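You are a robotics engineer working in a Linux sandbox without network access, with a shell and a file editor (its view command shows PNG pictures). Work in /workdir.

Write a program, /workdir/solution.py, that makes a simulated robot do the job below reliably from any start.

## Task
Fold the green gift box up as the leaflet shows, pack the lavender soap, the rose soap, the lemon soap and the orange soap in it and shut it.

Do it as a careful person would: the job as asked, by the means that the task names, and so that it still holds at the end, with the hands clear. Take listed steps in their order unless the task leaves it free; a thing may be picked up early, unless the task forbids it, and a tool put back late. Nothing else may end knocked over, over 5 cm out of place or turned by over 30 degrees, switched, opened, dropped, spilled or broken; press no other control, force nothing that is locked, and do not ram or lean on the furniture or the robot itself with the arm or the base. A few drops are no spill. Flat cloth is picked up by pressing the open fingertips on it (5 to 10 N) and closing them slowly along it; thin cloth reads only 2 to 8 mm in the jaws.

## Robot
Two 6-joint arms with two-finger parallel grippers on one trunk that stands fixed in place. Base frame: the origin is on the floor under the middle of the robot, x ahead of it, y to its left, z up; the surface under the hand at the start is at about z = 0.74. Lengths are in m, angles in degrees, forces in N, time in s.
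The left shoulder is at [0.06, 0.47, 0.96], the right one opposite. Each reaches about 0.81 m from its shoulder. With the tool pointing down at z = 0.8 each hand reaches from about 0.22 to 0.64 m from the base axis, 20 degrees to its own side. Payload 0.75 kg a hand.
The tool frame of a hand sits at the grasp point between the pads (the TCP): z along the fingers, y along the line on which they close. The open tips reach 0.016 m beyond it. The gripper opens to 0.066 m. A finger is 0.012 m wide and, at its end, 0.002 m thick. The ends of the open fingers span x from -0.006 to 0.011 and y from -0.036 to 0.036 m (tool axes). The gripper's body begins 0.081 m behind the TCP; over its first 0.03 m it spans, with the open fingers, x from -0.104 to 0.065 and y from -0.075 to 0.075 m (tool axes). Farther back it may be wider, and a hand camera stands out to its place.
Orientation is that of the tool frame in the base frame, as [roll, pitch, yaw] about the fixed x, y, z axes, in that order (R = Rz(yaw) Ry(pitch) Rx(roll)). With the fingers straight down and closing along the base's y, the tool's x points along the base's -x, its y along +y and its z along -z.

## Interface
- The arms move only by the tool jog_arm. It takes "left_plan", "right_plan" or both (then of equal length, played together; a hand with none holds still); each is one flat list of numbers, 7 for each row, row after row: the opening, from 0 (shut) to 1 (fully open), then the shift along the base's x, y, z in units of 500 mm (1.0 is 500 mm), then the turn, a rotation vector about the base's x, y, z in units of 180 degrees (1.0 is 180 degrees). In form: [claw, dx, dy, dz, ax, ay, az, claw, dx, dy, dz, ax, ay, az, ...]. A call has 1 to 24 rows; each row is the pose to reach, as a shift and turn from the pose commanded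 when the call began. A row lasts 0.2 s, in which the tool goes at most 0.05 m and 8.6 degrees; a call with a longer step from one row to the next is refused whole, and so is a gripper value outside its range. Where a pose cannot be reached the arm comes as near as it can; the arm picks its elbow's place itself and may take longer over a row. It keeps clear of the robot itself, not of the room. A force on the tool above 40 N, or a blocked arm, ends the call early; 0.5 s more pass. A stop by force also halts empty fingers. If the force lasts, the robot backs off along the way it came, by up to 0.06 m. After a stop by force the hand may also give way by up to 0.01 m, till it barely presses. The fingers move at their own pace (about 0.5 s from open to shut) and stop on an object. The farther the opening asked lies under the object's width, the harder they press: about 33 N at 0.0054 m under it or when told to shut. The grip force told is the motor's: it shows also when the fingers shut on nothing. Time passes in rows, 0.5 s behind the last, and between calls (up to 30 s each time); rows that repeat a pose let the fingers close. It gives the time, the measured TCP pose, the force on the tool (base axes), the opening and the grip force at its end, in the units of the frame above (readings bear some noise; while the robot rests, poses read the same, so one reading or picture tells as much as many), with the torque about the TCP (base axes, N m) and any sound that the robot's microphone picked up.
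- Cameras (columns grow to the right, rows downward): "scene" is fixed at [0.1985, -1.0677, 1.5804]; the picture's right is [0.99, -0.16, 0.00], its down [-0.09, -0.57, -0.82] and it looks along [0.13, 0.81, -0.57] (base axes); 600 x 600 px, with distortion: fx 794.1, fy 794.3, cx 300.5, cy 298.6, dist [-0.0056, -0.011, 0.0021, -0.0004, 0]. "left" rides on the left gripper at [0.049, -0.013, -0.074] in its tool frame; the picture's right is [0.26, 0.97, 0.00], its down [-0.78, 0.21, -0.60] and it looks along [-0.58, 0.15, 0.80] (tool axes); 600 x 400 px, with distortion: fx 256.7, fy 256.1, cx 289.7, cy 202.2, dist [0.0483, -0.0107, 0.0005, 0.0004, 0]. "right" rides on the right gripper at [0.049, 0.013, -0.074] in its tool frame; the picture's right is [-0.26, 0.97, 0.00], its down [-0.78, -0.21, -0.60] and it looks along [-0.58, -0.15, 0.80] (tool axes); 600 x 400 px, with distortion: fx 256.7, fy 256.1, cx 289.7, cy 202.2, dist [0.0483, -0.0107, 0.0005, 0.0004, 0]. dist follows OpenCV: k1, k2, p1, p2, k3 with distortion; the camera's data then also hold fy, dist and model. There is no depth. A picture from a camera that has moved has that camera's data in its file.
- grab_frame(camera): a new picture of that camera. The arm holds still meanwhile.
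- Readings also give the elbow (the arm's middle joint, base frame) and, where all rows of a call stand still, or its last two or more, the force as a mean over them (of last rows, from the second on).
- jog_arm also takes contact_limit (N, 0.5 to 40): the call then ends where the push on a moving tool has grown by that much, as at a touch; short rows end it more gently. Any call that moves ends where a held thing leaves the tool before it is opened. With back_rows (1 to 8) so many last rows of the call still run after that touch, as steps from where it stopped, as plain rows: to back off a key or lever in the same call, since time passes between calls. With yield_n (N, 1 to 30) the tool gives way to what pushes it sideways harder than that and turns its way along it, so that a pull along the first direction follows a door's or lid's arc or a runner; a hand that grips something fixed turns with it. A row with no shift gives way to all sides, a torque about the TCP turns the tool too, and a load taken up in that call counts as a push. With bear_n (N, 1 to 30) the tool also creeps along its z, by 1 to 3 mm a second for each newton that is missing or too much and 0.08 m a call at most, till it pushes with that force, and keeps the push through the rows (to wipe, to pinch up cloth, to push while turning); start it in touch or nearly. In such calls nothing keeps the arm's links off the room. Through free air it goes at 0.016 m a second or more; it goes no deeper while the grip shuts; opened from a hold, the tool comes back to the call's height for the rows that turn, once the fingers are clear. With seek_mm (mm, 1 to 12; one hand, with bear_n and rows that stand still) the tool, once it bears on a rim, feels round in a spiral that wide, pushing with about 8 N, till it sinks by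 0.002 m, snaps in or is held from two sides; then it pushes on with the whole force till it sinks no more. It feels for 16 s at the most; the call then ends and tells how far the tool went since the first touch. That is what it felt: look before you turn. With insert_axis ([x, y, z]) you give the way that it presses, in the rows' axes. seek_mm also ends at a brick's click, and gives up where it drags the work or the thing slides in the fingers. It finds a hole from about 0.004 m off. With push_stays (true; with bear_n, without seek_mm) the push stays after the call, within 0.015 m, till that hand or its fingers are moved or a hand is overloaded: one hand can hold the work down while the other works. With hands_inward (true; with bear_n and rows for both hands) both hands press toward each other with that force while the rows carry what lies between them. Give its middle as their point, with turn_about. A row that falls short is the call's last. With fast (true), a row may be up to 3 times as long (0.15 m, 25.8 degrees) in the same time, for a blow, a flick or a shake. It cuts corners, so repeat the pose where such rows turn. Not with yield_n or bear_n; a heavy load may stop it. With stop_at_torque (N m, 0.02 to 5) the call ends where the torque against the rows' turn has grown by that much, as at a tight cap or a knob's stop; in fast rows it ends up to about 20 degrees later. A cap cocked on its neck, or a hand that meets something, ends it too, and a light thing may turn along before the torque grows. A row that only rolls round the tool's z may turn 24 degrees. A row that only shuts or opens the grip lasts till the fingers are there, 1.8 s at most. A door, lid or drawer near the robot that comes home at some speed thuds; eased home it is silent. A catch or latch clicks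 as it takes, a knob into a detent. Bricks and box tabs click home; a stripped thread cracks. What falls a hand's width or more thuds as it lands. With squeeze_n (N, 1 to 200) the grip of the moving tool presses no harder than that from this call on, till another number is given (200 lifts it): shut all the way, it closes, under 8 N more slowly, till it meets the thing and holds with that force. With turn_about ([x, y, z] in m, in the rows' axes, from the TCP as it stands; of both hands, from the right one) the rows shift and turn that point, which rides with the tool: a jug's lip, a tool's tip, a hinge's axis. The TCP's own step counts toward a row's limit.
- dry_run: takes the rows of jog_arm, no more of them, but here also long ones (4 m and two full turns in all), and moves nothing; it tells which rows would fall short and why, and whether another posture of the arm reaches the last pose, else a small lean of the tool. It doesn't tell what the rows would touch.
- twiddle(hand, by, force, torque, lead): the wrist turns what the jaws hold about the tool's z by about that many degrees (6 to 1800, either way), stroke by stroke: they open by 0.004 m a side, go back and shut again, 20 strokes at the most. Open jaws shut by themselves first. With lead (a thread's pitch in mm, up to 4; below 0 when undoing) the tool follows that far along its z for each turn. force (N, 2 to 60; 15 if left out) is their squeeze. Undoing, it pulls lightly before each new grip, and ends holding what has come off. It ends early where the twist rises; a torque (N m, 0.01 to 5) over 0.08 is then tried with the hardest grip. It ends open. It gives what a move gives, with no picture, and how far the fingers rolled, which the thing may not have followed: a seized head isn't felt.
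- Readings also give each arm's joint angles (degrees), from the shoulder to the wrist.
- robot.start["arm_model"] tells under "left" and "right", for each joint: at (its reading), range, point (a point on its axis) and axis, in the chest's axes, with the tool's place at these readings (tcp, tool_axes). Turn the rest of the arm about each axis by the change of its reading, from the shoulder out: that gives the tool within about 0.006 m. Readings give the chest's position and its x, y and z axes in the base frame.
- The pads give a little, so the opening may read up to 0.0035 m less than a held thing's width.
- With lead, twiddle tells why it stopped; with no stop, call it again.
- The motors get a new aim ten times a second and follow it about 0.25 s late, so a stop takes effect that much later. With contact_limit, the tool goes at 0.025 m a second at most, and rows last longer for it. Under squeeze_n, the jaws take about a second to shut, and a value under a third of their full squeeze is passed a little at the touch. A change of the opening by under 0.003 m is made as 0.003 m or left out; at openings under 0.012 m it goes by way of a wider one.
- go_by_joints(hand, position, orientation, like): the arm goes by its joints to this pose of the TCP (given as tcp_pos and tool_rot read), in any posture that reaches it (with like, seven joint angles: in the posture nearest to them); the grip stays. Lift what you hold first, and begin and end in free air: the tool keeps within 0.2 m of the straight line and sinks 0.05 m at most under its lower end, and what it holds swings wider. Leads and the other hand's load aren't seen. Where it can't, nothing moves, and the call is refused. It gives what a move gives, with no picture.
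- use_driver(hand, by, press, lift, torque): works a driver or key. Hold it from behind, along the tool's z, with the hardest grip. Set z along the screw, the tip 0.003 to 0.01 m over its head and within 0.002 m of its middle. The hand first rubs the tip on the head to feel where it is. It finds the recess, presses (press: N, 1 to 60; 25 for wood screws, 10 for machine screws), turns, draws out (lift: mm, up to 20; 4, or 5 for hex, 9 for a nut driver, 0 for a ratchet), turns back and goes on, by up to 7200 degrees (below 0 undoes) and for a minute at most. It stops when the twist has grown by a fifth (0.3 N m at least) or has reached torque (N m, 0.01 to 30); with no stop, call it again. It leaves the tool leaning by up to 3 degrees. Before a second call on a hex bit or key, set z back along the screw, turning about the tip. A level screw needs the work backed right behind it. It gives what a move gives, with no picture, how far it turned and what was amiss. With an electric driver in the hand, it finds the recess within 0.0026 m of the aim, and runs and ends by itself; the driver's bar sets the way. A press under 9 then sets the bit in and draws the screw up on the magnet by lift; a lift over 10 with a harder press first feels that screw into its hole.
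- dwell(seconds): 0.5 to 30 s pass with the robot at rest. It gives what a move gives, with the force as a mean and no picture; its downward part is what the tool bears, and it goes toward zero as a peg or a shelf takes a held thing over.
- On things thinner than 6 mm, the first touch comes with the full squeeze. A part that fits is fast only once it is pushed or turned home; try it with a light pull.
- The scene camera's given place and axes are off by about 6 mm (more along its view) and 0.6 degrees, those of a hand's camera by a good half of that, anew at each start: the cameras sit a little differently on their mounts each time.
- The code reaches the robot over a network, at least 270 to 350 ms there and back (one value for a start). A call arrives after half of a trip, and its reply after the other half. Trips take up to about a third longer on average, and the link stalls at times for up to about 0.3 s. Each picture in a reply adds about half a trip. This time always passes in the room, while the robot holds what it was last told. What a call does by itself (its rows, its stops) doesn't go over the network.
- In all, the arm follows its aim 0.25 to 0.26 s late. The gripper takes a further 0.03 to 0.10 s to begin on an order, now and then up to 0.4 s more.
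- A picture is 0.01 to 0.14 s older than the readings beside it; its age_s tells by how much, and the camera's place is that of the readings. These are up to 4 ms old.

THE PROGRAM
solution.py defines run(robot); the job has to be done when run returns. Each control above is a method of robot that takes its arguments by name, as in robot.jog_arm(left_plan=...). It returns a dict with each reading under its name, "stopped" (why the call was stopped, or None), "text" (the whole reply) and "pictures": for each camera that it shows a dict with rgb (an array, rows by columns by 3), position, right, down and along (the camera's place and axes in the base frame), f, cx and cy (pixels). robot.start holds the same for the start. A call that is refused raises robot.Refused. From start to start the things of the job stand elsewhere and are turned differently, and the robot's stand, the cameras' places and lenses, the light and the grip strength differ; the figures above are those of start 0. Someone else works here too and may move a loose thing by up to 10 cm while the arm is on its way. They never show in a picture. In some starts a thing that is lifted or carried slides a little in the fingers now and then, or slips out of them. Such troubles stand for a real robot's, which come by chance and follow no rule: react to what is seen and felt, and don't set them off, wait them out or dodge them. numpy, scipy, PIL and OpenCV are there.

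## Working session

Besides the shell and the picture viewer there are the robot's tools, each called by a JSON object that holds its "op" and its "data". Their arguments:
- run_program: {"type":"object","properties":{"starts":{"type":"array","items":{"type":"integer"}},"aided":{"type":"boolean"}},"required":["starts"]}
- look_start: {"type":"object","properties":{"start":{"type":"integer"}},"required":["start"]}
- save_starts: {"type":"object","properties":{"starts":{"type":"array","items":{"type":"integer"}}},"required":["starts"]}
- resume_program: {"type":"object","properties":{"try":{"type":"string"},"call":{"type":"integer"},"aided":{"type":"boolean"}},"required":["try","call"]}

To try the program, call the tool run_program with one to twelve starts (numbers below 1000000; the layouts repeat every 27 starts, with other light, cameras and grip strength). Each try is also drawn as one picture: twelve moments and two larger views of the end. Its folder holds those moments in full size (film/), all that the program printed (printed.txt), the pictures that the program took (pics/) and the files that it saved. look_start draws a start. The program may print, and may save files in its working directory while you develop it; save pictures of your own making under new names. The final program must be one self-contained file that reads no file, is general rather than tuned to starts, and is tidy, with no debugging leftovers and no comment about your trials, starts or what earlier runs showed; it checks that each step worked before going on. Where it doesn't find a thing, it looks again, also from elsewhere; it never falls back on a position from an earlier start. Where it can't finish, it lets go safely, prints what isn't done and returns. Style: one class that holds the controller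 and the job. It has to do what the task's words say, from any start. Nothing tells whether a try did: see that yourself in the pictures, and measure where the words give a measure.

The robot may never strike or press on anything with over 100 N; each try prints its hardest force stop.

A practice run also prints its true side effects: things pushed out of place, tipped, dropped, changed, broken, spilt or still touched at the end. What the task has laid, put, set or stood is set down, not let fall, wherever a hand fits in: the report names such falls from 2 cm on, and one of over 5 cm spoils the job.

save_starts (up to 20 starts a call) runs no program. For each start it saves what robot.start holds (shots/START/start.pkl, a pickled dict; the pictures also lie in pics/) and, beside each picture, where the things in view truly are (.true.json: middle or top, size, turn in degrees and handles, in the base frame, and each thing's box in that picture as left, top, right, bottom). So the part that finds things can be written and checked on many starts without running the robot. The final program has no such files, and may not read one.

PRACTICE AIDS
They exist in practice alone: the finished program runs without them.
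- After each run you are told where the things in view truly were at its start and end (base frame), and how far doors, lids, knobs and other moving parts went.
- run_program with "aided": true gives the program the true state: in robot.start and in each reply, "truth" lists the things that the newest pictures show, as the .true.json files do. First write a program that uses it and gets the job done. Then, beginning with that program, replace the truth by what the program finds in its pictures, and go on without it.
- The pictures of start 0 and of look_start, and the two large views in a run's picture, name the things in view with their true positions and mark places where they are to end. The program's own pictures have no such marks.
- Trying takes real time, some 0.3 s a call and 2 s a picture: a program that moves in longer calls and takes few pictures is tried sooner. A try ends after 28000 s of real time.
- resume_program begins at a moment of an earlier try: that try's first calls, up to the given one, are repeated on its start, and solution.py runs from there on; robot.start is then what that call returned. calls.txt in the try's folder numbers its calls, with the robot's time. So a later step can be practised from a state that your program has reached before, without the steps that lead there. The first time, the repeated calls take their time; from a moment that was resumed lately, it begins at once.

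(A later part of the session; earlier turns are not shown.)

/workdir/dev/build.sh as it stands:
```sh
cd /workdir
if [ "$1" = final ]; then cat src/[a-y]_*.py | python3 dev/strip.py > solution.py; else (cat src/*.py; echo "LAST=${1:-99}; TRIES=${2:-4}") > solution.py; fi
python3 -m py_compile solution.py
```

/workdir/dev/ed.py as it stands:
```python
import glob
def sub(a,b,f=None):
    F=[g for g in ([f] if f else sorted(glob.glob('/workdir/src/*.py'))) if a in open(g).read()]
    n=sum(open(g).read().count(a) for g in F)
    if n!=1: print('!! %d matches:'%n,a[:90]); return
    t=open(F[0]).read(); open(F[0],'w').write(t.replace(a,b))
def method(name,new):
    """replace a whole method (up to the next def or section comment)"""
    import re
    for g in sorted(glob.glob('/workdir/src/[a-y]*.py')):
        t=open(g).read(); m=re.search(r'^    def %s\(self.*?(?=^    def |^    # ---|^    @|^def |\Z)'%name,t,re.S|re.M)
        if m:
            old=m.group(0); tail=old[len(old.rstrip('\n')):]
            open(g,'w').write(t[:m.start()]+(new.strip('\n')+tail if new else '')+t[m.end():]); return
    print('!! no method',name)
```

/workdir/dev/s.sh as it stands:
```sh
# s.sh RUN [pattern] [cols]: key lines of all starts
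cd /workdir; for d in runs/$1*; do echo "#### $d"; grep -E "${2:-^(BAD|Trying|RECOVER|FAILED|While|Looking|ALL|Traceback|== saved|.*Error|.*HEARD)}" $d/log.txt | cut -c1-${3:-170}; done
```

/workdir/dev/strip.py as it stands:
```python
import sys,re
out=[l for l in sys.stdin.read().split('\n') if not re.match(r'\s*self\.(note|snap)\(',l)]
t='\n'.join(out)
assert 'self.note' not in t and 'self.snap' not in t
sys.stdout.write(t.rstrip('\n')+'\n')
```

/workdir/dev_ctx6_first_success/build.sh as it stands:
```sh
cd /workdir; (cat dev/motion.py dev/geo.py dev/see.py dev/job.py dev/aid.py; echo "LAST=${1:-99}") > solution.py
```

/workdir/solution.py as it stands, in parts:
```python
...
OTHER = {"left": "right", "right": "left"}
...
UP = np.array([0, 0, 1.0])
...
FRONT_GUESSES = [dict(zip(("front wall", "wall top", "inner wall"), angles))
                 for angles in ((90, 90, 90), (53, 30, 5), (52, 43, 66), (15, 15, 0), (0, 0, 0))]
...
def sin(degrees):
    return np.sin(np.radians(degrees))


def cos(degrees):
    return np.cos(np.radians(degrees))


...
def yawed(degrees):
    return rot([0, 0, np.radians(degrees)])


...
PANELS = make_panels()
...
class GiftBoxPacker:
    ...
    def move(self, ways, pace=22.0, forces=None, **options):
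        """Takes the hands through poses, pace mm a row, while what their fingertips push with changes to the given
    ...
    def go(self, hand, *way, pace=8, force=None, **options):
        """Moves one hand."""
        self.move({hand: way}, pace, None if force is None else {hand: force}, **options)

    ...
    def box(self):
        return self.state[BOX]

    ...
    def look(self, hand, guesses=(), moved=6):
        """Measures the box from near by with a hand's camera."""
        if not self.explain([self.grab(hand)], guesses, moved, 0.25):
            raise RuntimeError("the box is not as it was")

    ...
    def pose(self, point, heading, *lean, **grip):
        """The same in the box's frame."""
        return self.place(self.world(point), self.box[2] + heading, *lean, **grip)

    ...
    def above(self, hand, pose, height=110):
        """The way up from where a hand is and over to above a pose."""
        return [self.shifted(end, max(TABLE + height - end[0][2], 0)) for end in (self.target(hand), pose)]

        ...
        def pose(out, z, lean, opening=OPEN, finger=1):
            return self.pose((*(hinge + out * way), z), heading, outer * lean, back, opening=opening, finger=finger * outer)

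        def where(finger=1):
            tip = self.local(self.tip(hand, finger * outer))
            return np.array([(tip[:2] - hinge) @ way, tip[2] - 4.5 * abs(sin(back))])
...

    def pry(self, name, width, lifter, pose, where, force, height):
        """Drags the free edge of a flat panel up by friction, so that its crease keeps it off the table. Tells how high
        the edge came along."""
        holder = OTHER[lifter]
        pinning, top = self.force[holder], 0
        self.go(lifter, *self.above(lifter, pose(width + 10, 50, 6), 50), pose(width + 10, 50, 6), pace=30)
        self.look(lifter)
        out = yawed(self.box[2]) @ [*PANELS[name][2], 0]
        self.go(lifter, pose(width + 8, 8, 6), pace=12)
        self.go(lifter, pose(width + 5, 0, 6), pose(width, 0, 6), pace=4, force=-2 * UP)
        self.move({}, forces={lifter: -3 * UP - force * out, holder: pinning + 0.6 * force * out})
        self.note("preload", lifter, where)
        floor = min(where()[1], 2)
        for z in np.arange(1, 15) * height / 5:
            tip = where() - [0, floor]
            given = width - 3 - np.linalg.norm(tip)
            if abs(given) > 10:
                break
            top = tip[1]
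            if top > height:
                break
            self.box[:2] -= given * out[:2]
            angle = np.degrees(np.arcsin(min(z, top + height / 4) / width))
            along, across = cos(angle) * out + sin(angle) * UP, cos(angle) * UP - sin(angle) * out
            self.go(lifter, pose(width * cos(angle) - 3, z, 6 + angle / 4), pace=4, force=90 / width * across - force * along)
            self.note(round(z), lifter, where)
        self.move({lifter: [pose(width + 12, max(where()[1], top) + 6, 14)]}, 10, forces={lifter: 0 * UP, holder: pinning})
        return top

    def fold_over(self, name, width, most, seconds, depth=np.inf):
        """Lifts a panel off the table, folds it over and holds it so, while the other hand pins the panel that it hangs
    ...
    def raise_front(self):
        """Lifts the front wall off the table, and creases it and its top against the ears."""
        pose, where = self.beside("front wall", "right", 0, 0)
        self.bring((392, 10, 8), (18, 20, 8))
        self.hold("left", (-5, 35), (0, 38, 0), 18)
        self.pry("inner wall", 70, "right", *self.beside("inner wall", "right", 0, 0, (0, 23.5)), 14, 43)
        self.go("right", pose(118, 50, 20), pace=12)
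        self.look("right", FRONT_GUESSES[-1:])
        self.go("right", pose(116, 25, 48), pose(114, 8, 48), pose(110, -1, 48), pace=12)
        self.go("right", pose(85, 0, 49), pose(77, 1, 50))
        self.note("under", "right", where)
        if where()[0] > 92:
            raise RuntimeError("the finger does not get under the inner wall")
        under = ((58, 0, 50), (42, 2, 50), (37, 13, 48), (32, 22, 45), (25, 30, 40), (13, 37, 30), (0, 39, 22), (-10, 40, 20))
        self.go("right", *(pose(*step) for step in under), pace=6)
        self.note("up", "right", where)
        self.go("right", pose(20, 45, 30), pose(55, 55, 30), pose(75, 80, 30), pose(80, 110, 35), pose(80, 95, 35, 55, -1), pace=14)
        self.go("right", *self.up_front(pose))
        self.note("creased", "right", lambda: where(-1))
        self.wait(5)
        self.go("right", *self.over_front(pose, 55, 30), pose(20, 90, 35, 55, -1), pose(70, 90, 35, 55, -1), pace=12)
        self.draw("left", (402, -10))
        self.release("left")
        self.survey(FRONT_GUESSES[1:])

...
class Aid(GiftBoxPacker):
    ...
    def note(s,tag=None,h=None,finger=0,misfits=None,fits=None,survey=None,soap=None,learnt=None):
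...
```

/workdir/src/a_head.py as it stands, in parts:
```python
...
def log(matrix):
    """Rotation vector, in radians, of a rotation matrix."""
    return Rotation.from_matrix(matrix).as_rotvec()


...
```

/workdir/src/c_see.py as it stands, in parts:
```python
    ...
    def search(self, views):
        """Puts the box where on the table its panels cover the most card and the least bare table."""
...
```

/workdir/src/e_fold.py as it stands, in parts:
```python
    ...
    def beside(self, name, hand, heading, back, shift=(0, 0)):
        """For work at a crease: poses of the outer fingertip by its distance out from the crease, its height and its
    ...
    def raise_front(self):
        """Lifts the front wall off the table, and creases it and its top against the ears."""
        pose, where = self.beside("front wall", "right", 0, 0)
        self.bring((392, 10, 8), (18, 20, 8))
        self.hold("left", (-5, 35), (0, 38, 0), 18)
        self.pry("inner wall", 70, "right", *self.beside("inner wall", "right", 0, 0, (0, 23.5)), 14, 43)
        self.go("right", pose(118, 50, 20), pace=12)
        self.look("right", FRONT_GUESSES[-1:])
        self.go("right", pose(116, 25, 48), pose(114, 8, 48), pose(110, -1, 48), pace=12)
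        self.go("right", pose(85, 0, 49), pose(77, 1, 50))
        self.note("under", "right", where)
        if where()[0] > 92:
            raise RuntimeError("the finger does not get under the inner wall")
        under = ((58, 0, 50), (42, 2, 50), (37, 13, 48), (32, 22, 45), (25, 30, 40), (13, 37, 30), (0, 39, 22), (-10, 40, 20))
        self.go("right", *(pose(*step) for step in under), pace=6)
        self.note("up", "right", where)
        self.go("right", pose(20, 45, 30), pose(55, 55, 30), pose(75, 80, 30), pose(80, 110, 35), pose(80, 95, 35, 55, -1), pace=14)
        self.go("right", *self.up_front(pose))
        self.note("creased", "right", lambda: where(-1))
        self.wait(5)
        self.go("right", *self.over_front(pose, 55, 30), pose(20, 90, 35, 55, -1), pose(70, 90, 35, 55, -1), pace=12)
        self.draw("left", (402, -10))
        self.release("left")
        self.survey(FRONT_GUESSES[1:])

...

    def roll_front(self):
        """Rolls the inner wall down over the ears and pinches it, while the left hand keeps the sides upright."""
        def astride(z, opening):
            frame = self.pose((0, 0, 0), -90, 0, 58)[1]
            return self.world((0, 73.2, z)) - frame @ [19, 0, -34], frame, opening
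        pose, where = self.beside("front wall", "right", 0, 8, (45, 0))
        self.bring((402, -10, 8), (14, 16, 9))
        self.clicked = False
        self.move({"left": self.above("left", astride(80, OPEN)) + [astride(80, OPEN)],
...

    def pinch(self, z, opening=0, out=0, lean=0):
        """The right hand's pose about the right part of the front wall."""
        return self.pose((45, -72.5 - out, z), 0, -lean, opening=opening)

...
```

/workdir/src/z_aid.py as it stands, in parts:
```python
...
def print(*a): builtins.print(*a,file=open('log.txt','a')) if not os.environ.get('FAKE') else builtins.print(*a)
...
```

```bash
cd /workdir; sh dev/s.sh 062 '^(BAD|Trying|FAILED|While|ALL|Traceback|.*Error|.*STOP.*force)' 150; for s in 9 14; do echo "### 061 $s"; awk '/^== 2 /,/^== saved 3/' runs/061_start$s/log.txt | cut -c1-130 | head -12; done
```

```text
#### runs/062_start1
Trying to lay the soaps aside: the rose soap is not between the fingers
Trying to fold the right side up: the right side does not come off the table
Trying to fold the right side up: the right side does not come off the table
Trying to fold the right side up: the right side does not come off the table
Trying to fold the right side up: the right side does not come off the table
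Trying to fold the right side up: the right side does not come off the table
Trying to fold the right side up: the right side does not come off the table
FAILED fold the right side up
#### runs/062_start12
Trying to fold the right side up: the right side does not come off the table
ALL DONE
#### runs/062_start16
   STOP row 5 (left hand): the force on the tool passed its limit at 40  F ['0,0,1', '-3,-3,5']
Trying to fold the lid flap: stopped in row 5 (left hand): the force on the tool passed its limit at 40 N (the readings are from after the stop); the 
BAD 66 lr 362,-35,6 err 6,6,2 mis .06/.06/.35/.36/.42 bw=85/88 l=92/94 lf=86/86 lbe=84/89 llw=94/94 rbe=83/89 rlw=103/100 
ALL DONE
#### runs/062_start21
Trying to pack the soaps: the rose soap is not between the fingers
ALL DONE
#### runs/062_start4
Trying to fold the right side up: the right side does not come off the table
Trying to fold the right side up: the right side does not come off the table
   STOP row 2 (left hand): the force on the tool passed its limit at 40  F ['-6,5,1', '0,1,0']
Trying to fold the left side up: stopped in row 2 (left hand): the force on the tool passed its limit at 40 N (the readings are from after the stop); 
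ALL DONE
#### runs/062_start9
Trying to fold the right side up: the right side does not come off the table
Trying to fold the right side up: the right side does not come off the table
Trying to fold the right side up: the right side does not come off the table
Trying to fold the right side up: the right side does not come off the table
Trying to fold the right side up: the right side does not come off the table
Trying to fold the right side up: the right side does not come off the table
FAILED fold the right side up
### 061 9
== 2 fold the right side up
LOOK 4 lr 359,40,-11 err 5,-1,0 mis .02  
LOOK 5 lr 365,37,3 err 5,-1,0 mis .02  
LOOK 6 l 360,30,3 err 5,-3,0 mis .02  
   preload L 47,1 lag -1,3,2 d -6,3,0  
   4 L 39,5 lag -6,4,2 d -14,4,0 rs=5 
   8 L 39,4 lag -6,4,-3 d -15,4,1 rs=2 
   12 L 37,8 lag -7,6,-3 d -15,4,1 rs=9 
   16 L 37,9 lag -6,5,-6 d -15,4,1  
   19 L 36,13 lag -7,6,-5 d -15,5,1 rs=14 
   23 L 36,15 lag -5,6,-8 d -15,5,1  
   27 L 35,17 lag -7,6,-9 d -15,5,1 rs=19 
### 061 14
== 2 fold the right side up
LOOK 4 lr 314,34,15 err 3,1,0 mis .02  
LOOK 5 lr 347,29,9 err 3,1,0 mis .02  
LOOK 6 l 360,28,9 err 5,-1,0 mis .02  
   preload L 46,2 lag -2,3,3 d -5,2,0  
   4 L 42,6 lag -3,3,3 d -10,2,1 rs=4 
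   8 L 42,3 lag -3,3,-4 d -10,2,1 rs=2 
   12 L 41,11 lag -4,5,0 d -10,2,1 rs=11 
   16 L 39,7 lag -3,6,-8 d -13,3,1 rs=5 
   19 L 37,14 lag -6,7,-4 d -13,3,2 rs=14 
   23 L 37,11 lag -4,7,-11 d -13,3,2 rs=11 
   27 L 35,18 lag -7,7,-8 d -14,3,2 rs=20 
```

```bash
cd /workdir; for d in runs/059* runs/06[012]*; do echo -n "$d: "; awk '/^== [0-9]/{st=$2} /preload/{c[st]++} END{for(i=0;i<18;i++) if(c[i]) printf "%d:%d ",i,c[i]; print ""}' $d/log.txt; done; for s in 12 21 16 4; do echo "### $s"; awk '/^== 6 /,/^== saved 7/' runs/062_start$s/log.txt | cut -c1-100 | sed -n '3,14p' | grep -v creased; done
```

```text
runs/059_start0: 2:1 3:1 6:1 
runs/059_start14: 2:1 3:1 6:1 
runs/059_start20: 2:1 3:1 6:1 9:1 10:1 11:1 
runs/059_start24: 2:1 3:1 6:1 
runs/059_start3: 2:1 3:1 6:1 
runs/059_start9: 2:1 3:1 6:1 9:1 10:1 11:2 
runs/060_start0: 2:1 3:1 6:1 9:1 10:1 11:1 
runs/060_start14: 2:1 3:2 6:1 
runs/060_start24: 2:1 3:2 6:1 
runs/060_start26: 2:1 3:1 6:2 9:1 10:1 11:4 
runs/060_start3: 2:1 3:1 6:3 
runs/060_start9: 2:1 3:1 6:1 9:1 10:1 11:4 
runs/061_start14: 2:1 3:1 6:1 10:1 11:1 12:3 
runs/061_start17: 2:1 3:1 6:1 10:1 11:1 12:1 
runs/061_start24: 2:1 3:1 6:2 10:1 11:1 12:1 
runs/061_start26: 2:1 3:1 6:3 10:1 11:8 12:1 
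runs/061_start3: 2:1 3:2 6:4 10:1 11:1 12:1 
runs/061_start9: 2:1 3:1 6:4 10:4 11:1 12:4 
runs/062_start1: 2:6 
runs/062_start12: 2:2 3:1 6:1 10:1 11:1 12:1 
runs/062_start16: 2:1 3:1 6:1 10:1 11:1 12:2 
runs/062_start21: 2:1 3:1 6:1 10:1 11:1 12:1 
runs/062_start4: 2:3 3:2 6:1 10:1 11:1 12:1 
runs/062_start9: 2:6 
### 12
   preload R 66,1 lag 2,4,1 d 2,5,1 lbe=89 ls=86 
   9 R 59,16 lag 3,7,8 d 2,10,1 iw=5 wt=5 fw=4 
   17 R 59,22 lag 3,5,6 d 1,8,1 iw=8 wt=8 
   26 R 59,28 lag 3,3,3 d 1,5,1 iw=15 wt=15 
   34 R 51,35 lag 1,7,1 d 1,3,1 wt=25 fw=7 
   43 R 44,38 lag -5,9,-4 d 1,-3,1 fw=16 
   52 R 40,45 lag -6,8,-7 d 1,-12,1 wt=32 fw=23 
LOOK 26 r 397,26,11 err 0,-1,0 mis .01 fw=7/7 wt=4/13 iw=9/2 ls=85/86 lfe=83/84 lbe=88/89 rs=83/83 r
   under R 78,2 lag 4,-1,1 d 1,1,0 iw=2 wt=13 fw=7 
   up R 0,38 lag 4,-10,-2 d 1,2,0 lfe=95 fw=91 rfe=93 
LOOK 27 lr 407,-9,11 err 0,-3,0 mis .02/.02/.11/.11 fw=51/51 wt=32/29 iw=8/11 ls=84/83 lfe=83/85 lbe
### 21
   preload R 63,3 lag 4,6,3 d 2,0,0 lbe=88 ls=84 
   9 R 56,15 lag 4,10,7 d 1,7,1 fw=4 iw=4 wt=4 
   17 R 57,23 lag 3,7,6 d 0,3,1 iw=10 wt=10 
   26 R 57,29 lag 3,5,4 d 0,-2,1 fw=-0 iw=19 wt=16 
   34 R 52,39 lag 3,6,5 d 0,-5,1 iw=34 
   43 R 46,45 lag 2,6,2 d 0,-8,1 iw=49 
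   52 R 30,50 lag -7,14,-1 d 0,-13,1 iw=22 wt=2 
LOOK 25 r 394,41,7 err -3,10,1 mis .02 fw=3/0 wt=5/2 iw=4/22 ls=83/84 lfe=84/85 lbe=88/88 rs=85/83 r
   under R 78,2 lag 3,-1,1 d 2,-10,-1  
   up R 4,37 lag 5,-13,-3 d 3,-9,-1 lfe=111 fw=92 wt=5 rfe=107 
LOOK 26 lr 409,-10,8 err -1,4,1 mis .02/.07/.11/.11 fw=50/52 wt=33/11 iw=9/30 ls=83/82 lfe=83/85 lbe
### 16
   preload R 67,0 lag 3,2,1 d -1,-2,-1 ls=84 lbe=89 
   9 R 60,13 lag 3,6,5 d -2,3,0 fw=4 wt=4 iw=3 
   17 R 63,22 lag 4,1,5 d -2,-2,0 wt=11 iw=10 
   26 R 60,29 lag 3,2,3 d -2,-1,0 wt=15 iw=14 
   34 R 57,34 lag 2,1,-1 d -2,-2,-1 wt=18 
   43 R 51,38 lag -2,2,-5 d -2,-2,-1 fw=8 wt=25 
   52 R 40,45 lag -4,7,-7 d -2,-6,-1 fw=15 wt=32 iw=12 
LOOK 25 r 401,28,10 err 2,6,1 mis .02 wt=5/13 iw=8/0 ls=85/84 lfe=85/85 lbe=89/89 rs=84/82 rfe=86/86
   under R 87,3 lag 8,-10,2 d -3,-5,-1 fw=0 wt=13 iw=0 
   up R 0,38 lag 3,-10,-2 d -3,-5,-1 lfe=100 fw=91 rfe=97 
LOOK 26 lr 408,-10,11 err 3,4,1 mis .02/.02/.11/.11 fw=51/51 wt=32/32 iw=8/7 ls=83/83 lfe=85/85 lbe=
### 4
   preload R 65,2 lag 4,5,2 d 9,6,1 lbe=89 ls=85 
   9 R 57,14 lag 4,9,7 d 8,13,2 iw=4 wt=4 fw=4 
   17 R 57,23 lag 3,7,6 d 7,10,2 iw=8 wt=8 
   26 R 57,32 lag 3,5,6 d 7,5,2 iw=16 wt=19 fw=1 
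   34 R 54,38 lag 2,4,4 d 7,2,2 wt=30 
   43 R 50,43 lag 2,2,1 d 7,0,2 wt=38 
   52 R 42,49 lag 1,2,-3 d 7,-2,2 wt=50 
LOOK 31 r 396,40,6 err -7,2,0 mis .02 wt=11/21 iw=9/4 ls=87/85 lfe=84/84 lbe=88/89 rs=85/83 rfe=85/8
   under R 79,3 lag 3,-2,2 d 7,-3,0 iw=4 wt=21 
   up R 3,37 lag 4,-13,-4 d 7,-2,1 iw=6 fw=92 rfe=105 lfe=111 
LOOK 32 lr 409,-9,6 err -7,-3,0 mis .02/.03/.02/.11 fw=51/52 wt=29/30 iw=13/11 ls=84/83 lfe=83/85 lb
```

```bash
cd /workdir; python3 - <<'EOF'
import glob,re,numpy as np
for st in (2,3):
  out=[]
  for d in sorted(glob.glob('runs/059*')+glob.glob('runs/06[01]*')):
    t=open(d+'/log.txt').read(); m=re.search(r'^== %d .*?(?=^== saved)'%st,t,re.S|re.M)
    if not m: continue
    g=[]
    for l in m.group(0).split('\n'):
        k=re.match(r'\s+(\d+) [LR] (-?\d+),(-?\d+) ',l)
        if k and int(k.group(1))>3 and 'arc' not in l: g.append(round(45.5-np.hypot(int(k.group(2)),int(k.group(3))-1.5)))
    out.append(sorted(g)[-2:])
  print(st,out)
EOF
for s in 4 16; do echo "### $s"; awk '/^== (3|12) /,/^== saved (4|13)/' runs/062_start$s/log.txt | cut -c1-110 | grep -v home | awk -v s=$s '/^== 3/{p=(s==4)} /^== 12/{p=(s==16)} p' | head -32; done
```

```text
2 [[7, 7], [7, 7], [5, 5], [8, 8], [9, 10], [10, 10], [7, 7], [5, 5], [8, 8], [9, 9], [11, 12], [8, 9], [7, 7], [5, 5], [6, 7], [6, 6], [10, 10], [8, 8]]
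3 [[4, 5], [5, 12], [3, 3], [5, 15], [1, 1], [5, 5], [4, 4], [6, 15], [5, 17], [4, 15], [7, 17], [5, 16], [6, 13], [6, 15], [5, 6], [5, 16], [6, 15], [5, 5]]
### 4
== 3 fold the left side up
LOOK 14 lr 397,22,9 err -6,-2,-1 mis .02 rs=84/82 
LOOK 15 r 406,17,10 err -6,-2,0 mis .02 rs=84/82 
   preload R 44,3 lag 4,6,3 d 10,4,-1 rfe=-1 rs=82 
   STOP row 2 (left hand): the force on the tool passed its limit at 40  F ['-6,5,1', '0,1,0']
Trying to fold the left side up: stopped in row 2 (left hand): the force on the tool passed its limit at 40 N 
RECOVER t 375.3 1051:fold_side|1018:fold_over|998:pry|280:go
LOOK 16 lr 415,22,8 err -6,-2,0 mis .07/.09/.03/.02 ls=5/2 rs=84/82 
LOOK 17 r 411,22,8 err -6,-1,0 mis .02 rs=84/82 
   preload R 45,3 lag 3,4,4 F 33,20 d 9,2,-1  
   4 R 44,5 lag 1,6,1 d 9,3,-1 ls=4 
   8 R 45,9 lag -1,6,2 d 8,4,-2 ls=9 
   12 R 45,13 lag -1,6,1 d 8,4,-2 ls=13 
   16 R 43,16 lag 0,6,0 d 9,4,-2 ls=18 
   19 R 42,20 lag 0,6,1 d 9,4,-2 ls=23 
   23 R 40,22 lag -1,6,-1 d 9,3,-1 ls=26 
LOOK 18 r 411,22,7 err -6,-1,0 mis .02 ls=8/7 rs=84/82 
   under R 46,1 lag -8,3,2 d 7,1,0 ls=7 
   up R 4,25 lag -10,6,-1 d 9,3,-1 ls=77 
   arc R -23,19 lag -6,6,7 d 12,3,-1 lbe=-6 lfe=-6 ls=138 
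LOOK 19 r 418,24,6 err -5,-2,0 mis .02/.02/.02/.21 ls=85/85 lfe=0/-5 lbe=-5/-5 rs=86/82 
LOOK 20 lr 417,22,5 err -6,-3,-1 mis .02 ls=86/85 lfe=0/-5 lbe=-4/-5 rs=83/82 
== saved 4 t 478.1 real 562
### 16
== 12 fold the lid flap
LOOK 47 r 435,-181,6 err 7,6,1 mis .02 b=41/42 bw=40/42 lbe=88/88 llw=94/94 rbe=86/88 rlw=103/100 
   ('grip',8.4) R 8,-15,117 lag 1,-1,1 d -7,-6,-1 llw=94 iw=93 
LOOK 48 lr 393,-141,8 err 6,6,1 mis .03/.03 b=42/43 bw=42/43 lbe=88/88 llw=94/94 rbe=87/88 rlw=103/100 
LOOK 49 l 394,-142,8 err 8,6,2 mis .02 b=42/43 bw=43/43 lbe=88/88 llw=94/94 rbe=87/88 rlw=102/100 
   preload L 37,2 lag 4,-2,3 d -10,-7,-2  
   4 L 35,5 lag 5,-1,1 d -11,-9,-3 lf=4 
   8 L 36,8 lag 6,0,1 d -11,-8,-3 lf=9 
   12 L 36,11 lag 6,1,0 d -11,-7,-3 lf=13 
   16 L 34,17 lag 5,0,2 d -11,-7,-3 lf=23 
   19 L 19,25 lag 3,-12,6 d -11,-7,-3 lf=5 
LOOK 50 l 392,-145,7 err 8,6,2 mis .02 b=42/43 bw=43/43 lf=5/5 lbe=88/88 llw=94/94 rbe=87/88 rlw=102/100 
   STOP row 5 (left hand): the force on the tool passed its limit at 40  F ['0,0,1', '-3,-3,5']
Trying to fold the lid flap: stopped in row 5 (left hand): the force on the tool passed its limit at 40 N (the
RECOVER t 1083.8 1248:fold_on_lid|1024:fold_over|280:go|276:move
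LOOK 51 lr 389,-143,6 err 6,8,1 mis .08/.08/.02/.05/.03/.03 b=42/43 bw=40/43 lf=18/5 lbe=89/88 llw=94/94 rbe=8
LOOK 52 l 391,-143,7 err 7,7,2 mis .02 b=40/43 bw=41/42 lf=17/5 lbe=89/88 llw=94/94 rbe=88/88 rlw=101/100 
   preload L 37,2 lag 3,-3,2 d -8,-6,-2  
   4 L 34,7 lag 6,-2,4 d -10,-9,-3 lf=14 
   8 L 35,11 lag 7,0,4 d -11,-7,-4 lf=19 
   12 L 35,13 lag 6,0,2 d -11,-6,-4 lf=23 
   16 L 33,18 lag 7,0,3 d -11,-6,-4 lf=31 
   19 L 27,24 lag 7,-4,5 d -11,-6,-4 lf=46 
LOOK 53 l 388,-147,5 err 8,6,2 mis .02 b=40/42 bw=41/42 lf=19/20 lbe=89/88 llw=94/94 rbe=88/88 rlw=102/100 
   under L 35,1 lag 5,6,1 d -8,-5,-2 lf=20 
   up L 1,21 lag 4,6,-1 d -8,-5,-2 lf=90 
   arc L -10,20 lag 3,3,-4 d -8,-6,-2 lf=119 
LOOK 54 l 389,-147,5 err 9,6,2 mis .02/.02/.04 b=42/42 bw=43/42 lf=66/65 lbe=89/88 llw=94/94 rbe=86/88 rlw=102
LOOK 55 lr 387,-147,4 err 6,6,1 mis .03 b=42/42 bw=42/42 lf=64/65 lbe=88/88 llw=94/94 rbe=87/88 rlw=103/100 
== saved 13 t 1158.5 real 1396
```

```bash
cd /workdir; cat > /tmp/e.py <<'EOF'
exec(open('dev/ed.py').read())
method('pry','''
    def pry(self, name, width, lifter, pose, where, force, height):
        """Drags the free edge of a flat panel up by friction, so that its crease keeps it off the table, and tells how
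        high it came along. The fingertip follows an edge that gives way, but not a side's: that would only shove the box."""
        holder, follow = OTHER[lifter], 7 * (PANELS[name][0] != "base")
        pinning, top = self.force[holder], 0
        self.go(lifter, *self.above(lifter, pose(width + 10, 50, 6), 50), pose(width + 10, 50, 6), pace=30)
        self.look(lifter)
        out = yawed(self.box[2]) @ [*PANELS[name][2], 0]
        self.go(lifter, pose(width + 8, 8, 6), pace=12)
        self.go(lifter, pose(width + 5, 0, 6), pose(width, 0, 6), pace=4, force=-2 * UP)
        self.move({}, forces={lifter: -3 * UP - force * out, holder: pinning + 8 * out})
        self.note("preload", lifter, where)
        floor = min(where()[1], 2)
        for count, z in enumerate(np.arange(1, 15) * height / 5):
            tip = where() - [0, floor]
            given = width - 3 - np.linalg.norm(tip)
            if abs(given) > 13:
                break
            top = tip[1]
            if top > height:
                break
            self.box[:2] -= (np.clip(given, -follow, follow) if count else given) * out[:2]
            angle = np.degrees(np.arcsin(min(z, top + height / 4) / width))
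            along, across = cos(angle) * out + sin(angle) * UP, cos(angle) * UP - sin(angle) * out
            self.go(lifter, pose(width * cos(angle) - 3, z, 6 + angle / 4), pace=4, force=90 / width * across - force * along)
            self.note(round(z), lifter, where)
        self.move({lifter: [pose(width + 12, max(where()[1], top) + 6, 14)]}, 10, forces={lifter: 0 * UP, holder: pinning})
        return top
''')
sub('self.look("right", FRONT_GUESSES[-1:])','self.look("right", [{**FRONT_GUESSES[-1], name: 15} for name in FRONT_GUESSES[-1]])')
EOF
python3 /tmp/e.py; sh dev/build.sh final; grep -n "where" solution.py | sed -n 1,40p; wc solution.py; python3 -m pyflakes solution.py 2>&1 | head
```

```text
44:# lean; the other hand's distance from the crease, its leans and its force; and where the pinned panel is to lie.
49:# How far the tray is rocked back while its lid lies on the table; where it is packed and shut, and with how much slack.
304:        """Sends rows of joint aims and openings. A stop leaves both hands slack where they are."""
357:        """A new picture with what is needed of it: its tints, where it shows card or bare table, and the card's edges."""
383:        cuts = np.argwhere(brown)[:, ::-1]
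407:        """A field's values where a picture shows the given points, and zero where it does not."""
430:            enter, leave = np.where(rate < 0, depth, 0).max(0), np.where(rate < 0, np.inf, depth).min(0)
431:            first = np.minimum(first, np.where(enter < leave, enter, np.inf))
516:        """The share of the cut faces in pictures that lie where the box would have none."""
540:        """Puts the box where on the table its panels cover the most card and the least bare table."""
571:        """Takes in where a hand's camera sees the corners of its open fingertips."""
583:            dark = np.argwhere(ndimage.binary_opening(patch < 1.3 * np.percentile(patch, 10) + 12))[:, ::-1] + [x, y]
596:                rays = self.rays(view, np.argwhere(patches == label)[:, ::-1]) @ axes.T
630:        """The way up from where a hand is and over to above a pose."""
649:        """Looks down on the table, also from elsewhere, until the box and the soaps asked for are found."""
851:        """Looks at a soap from near by, wherever it now is. One that the right hand cannot take as it lies is drawn to
852:        where it can, unless it is in the tray."""
923:        """Sees where the soaps lie in the tray; one that is not seen there has to be found again."""
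931:        """Puts a soap in its place in the tray, or draws it there if it lies elsewhere in it."""
955:        lean away from it; and where that fingertip is in the same terms."""
962:        def where(finger=1):
965:        return pose, where
967:    def pry(self, name, width, lifter, pose, where, force, height):
978:        floor = min(where()[1], 2)
980:            tip = where() - [0, floor]
991:        self.move({lifter: [pose(width + 12, max(where()[1], top) + 6, 14)]}, 10, forces={lifter: 0 * UP, holder: pinning})
1004:        pose, where = self.beside(name, lifter, heading, back)
1009:            if self.pry(name, width, lifter, pose, where, 12 if name == "lid flap" else 16, 19.4) < 0.34 * width:
1024:            if where()[1] > depth:
1089:        pose, where = self.beside("front wall", "right", 0, 0)
1097:        if where()[0] > 92:
1127:        pose, where = self.beside("front wall", "right", 0, 8, (45, 0))
1306:        """Does a step, and again where it did not work; tells whether it is done. After any trouble it looks first."""
 1334  8878 73919 solution.py
python3.13: No module named pyflakes
```

```bash
cd /workdir; python3 - <<'EOF'
exec(open('dev/ed.py').read())
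sub('pose, where = self.beside("front wall", "right", 0, 8, (45, 0))','pose, _ = self.beside("front wall", "right", 0, 8, (45, 0))')
t=open('src/e_fold.py').read()
a=t.index('    def roll_front'); b=t.index('    def pinch')
t=t[:a]+t[a:b].replace('lambda: where(-1)','lambda: _(-1)')+t[b:]
open('src/e_fold.py','w').write(t)
EOF
sh dev/build.sh 99 8; FAKE=1 python3 dev/fake.py 17 2>&1 | cut -c1-200
```

```text
== shut the lid
    {'hh': (27, 'shut', 1275, 25, 26, ([-35, -75, -100], [-35, 75, -72])), 'lbody': (1, 'shut', 1272)}
```

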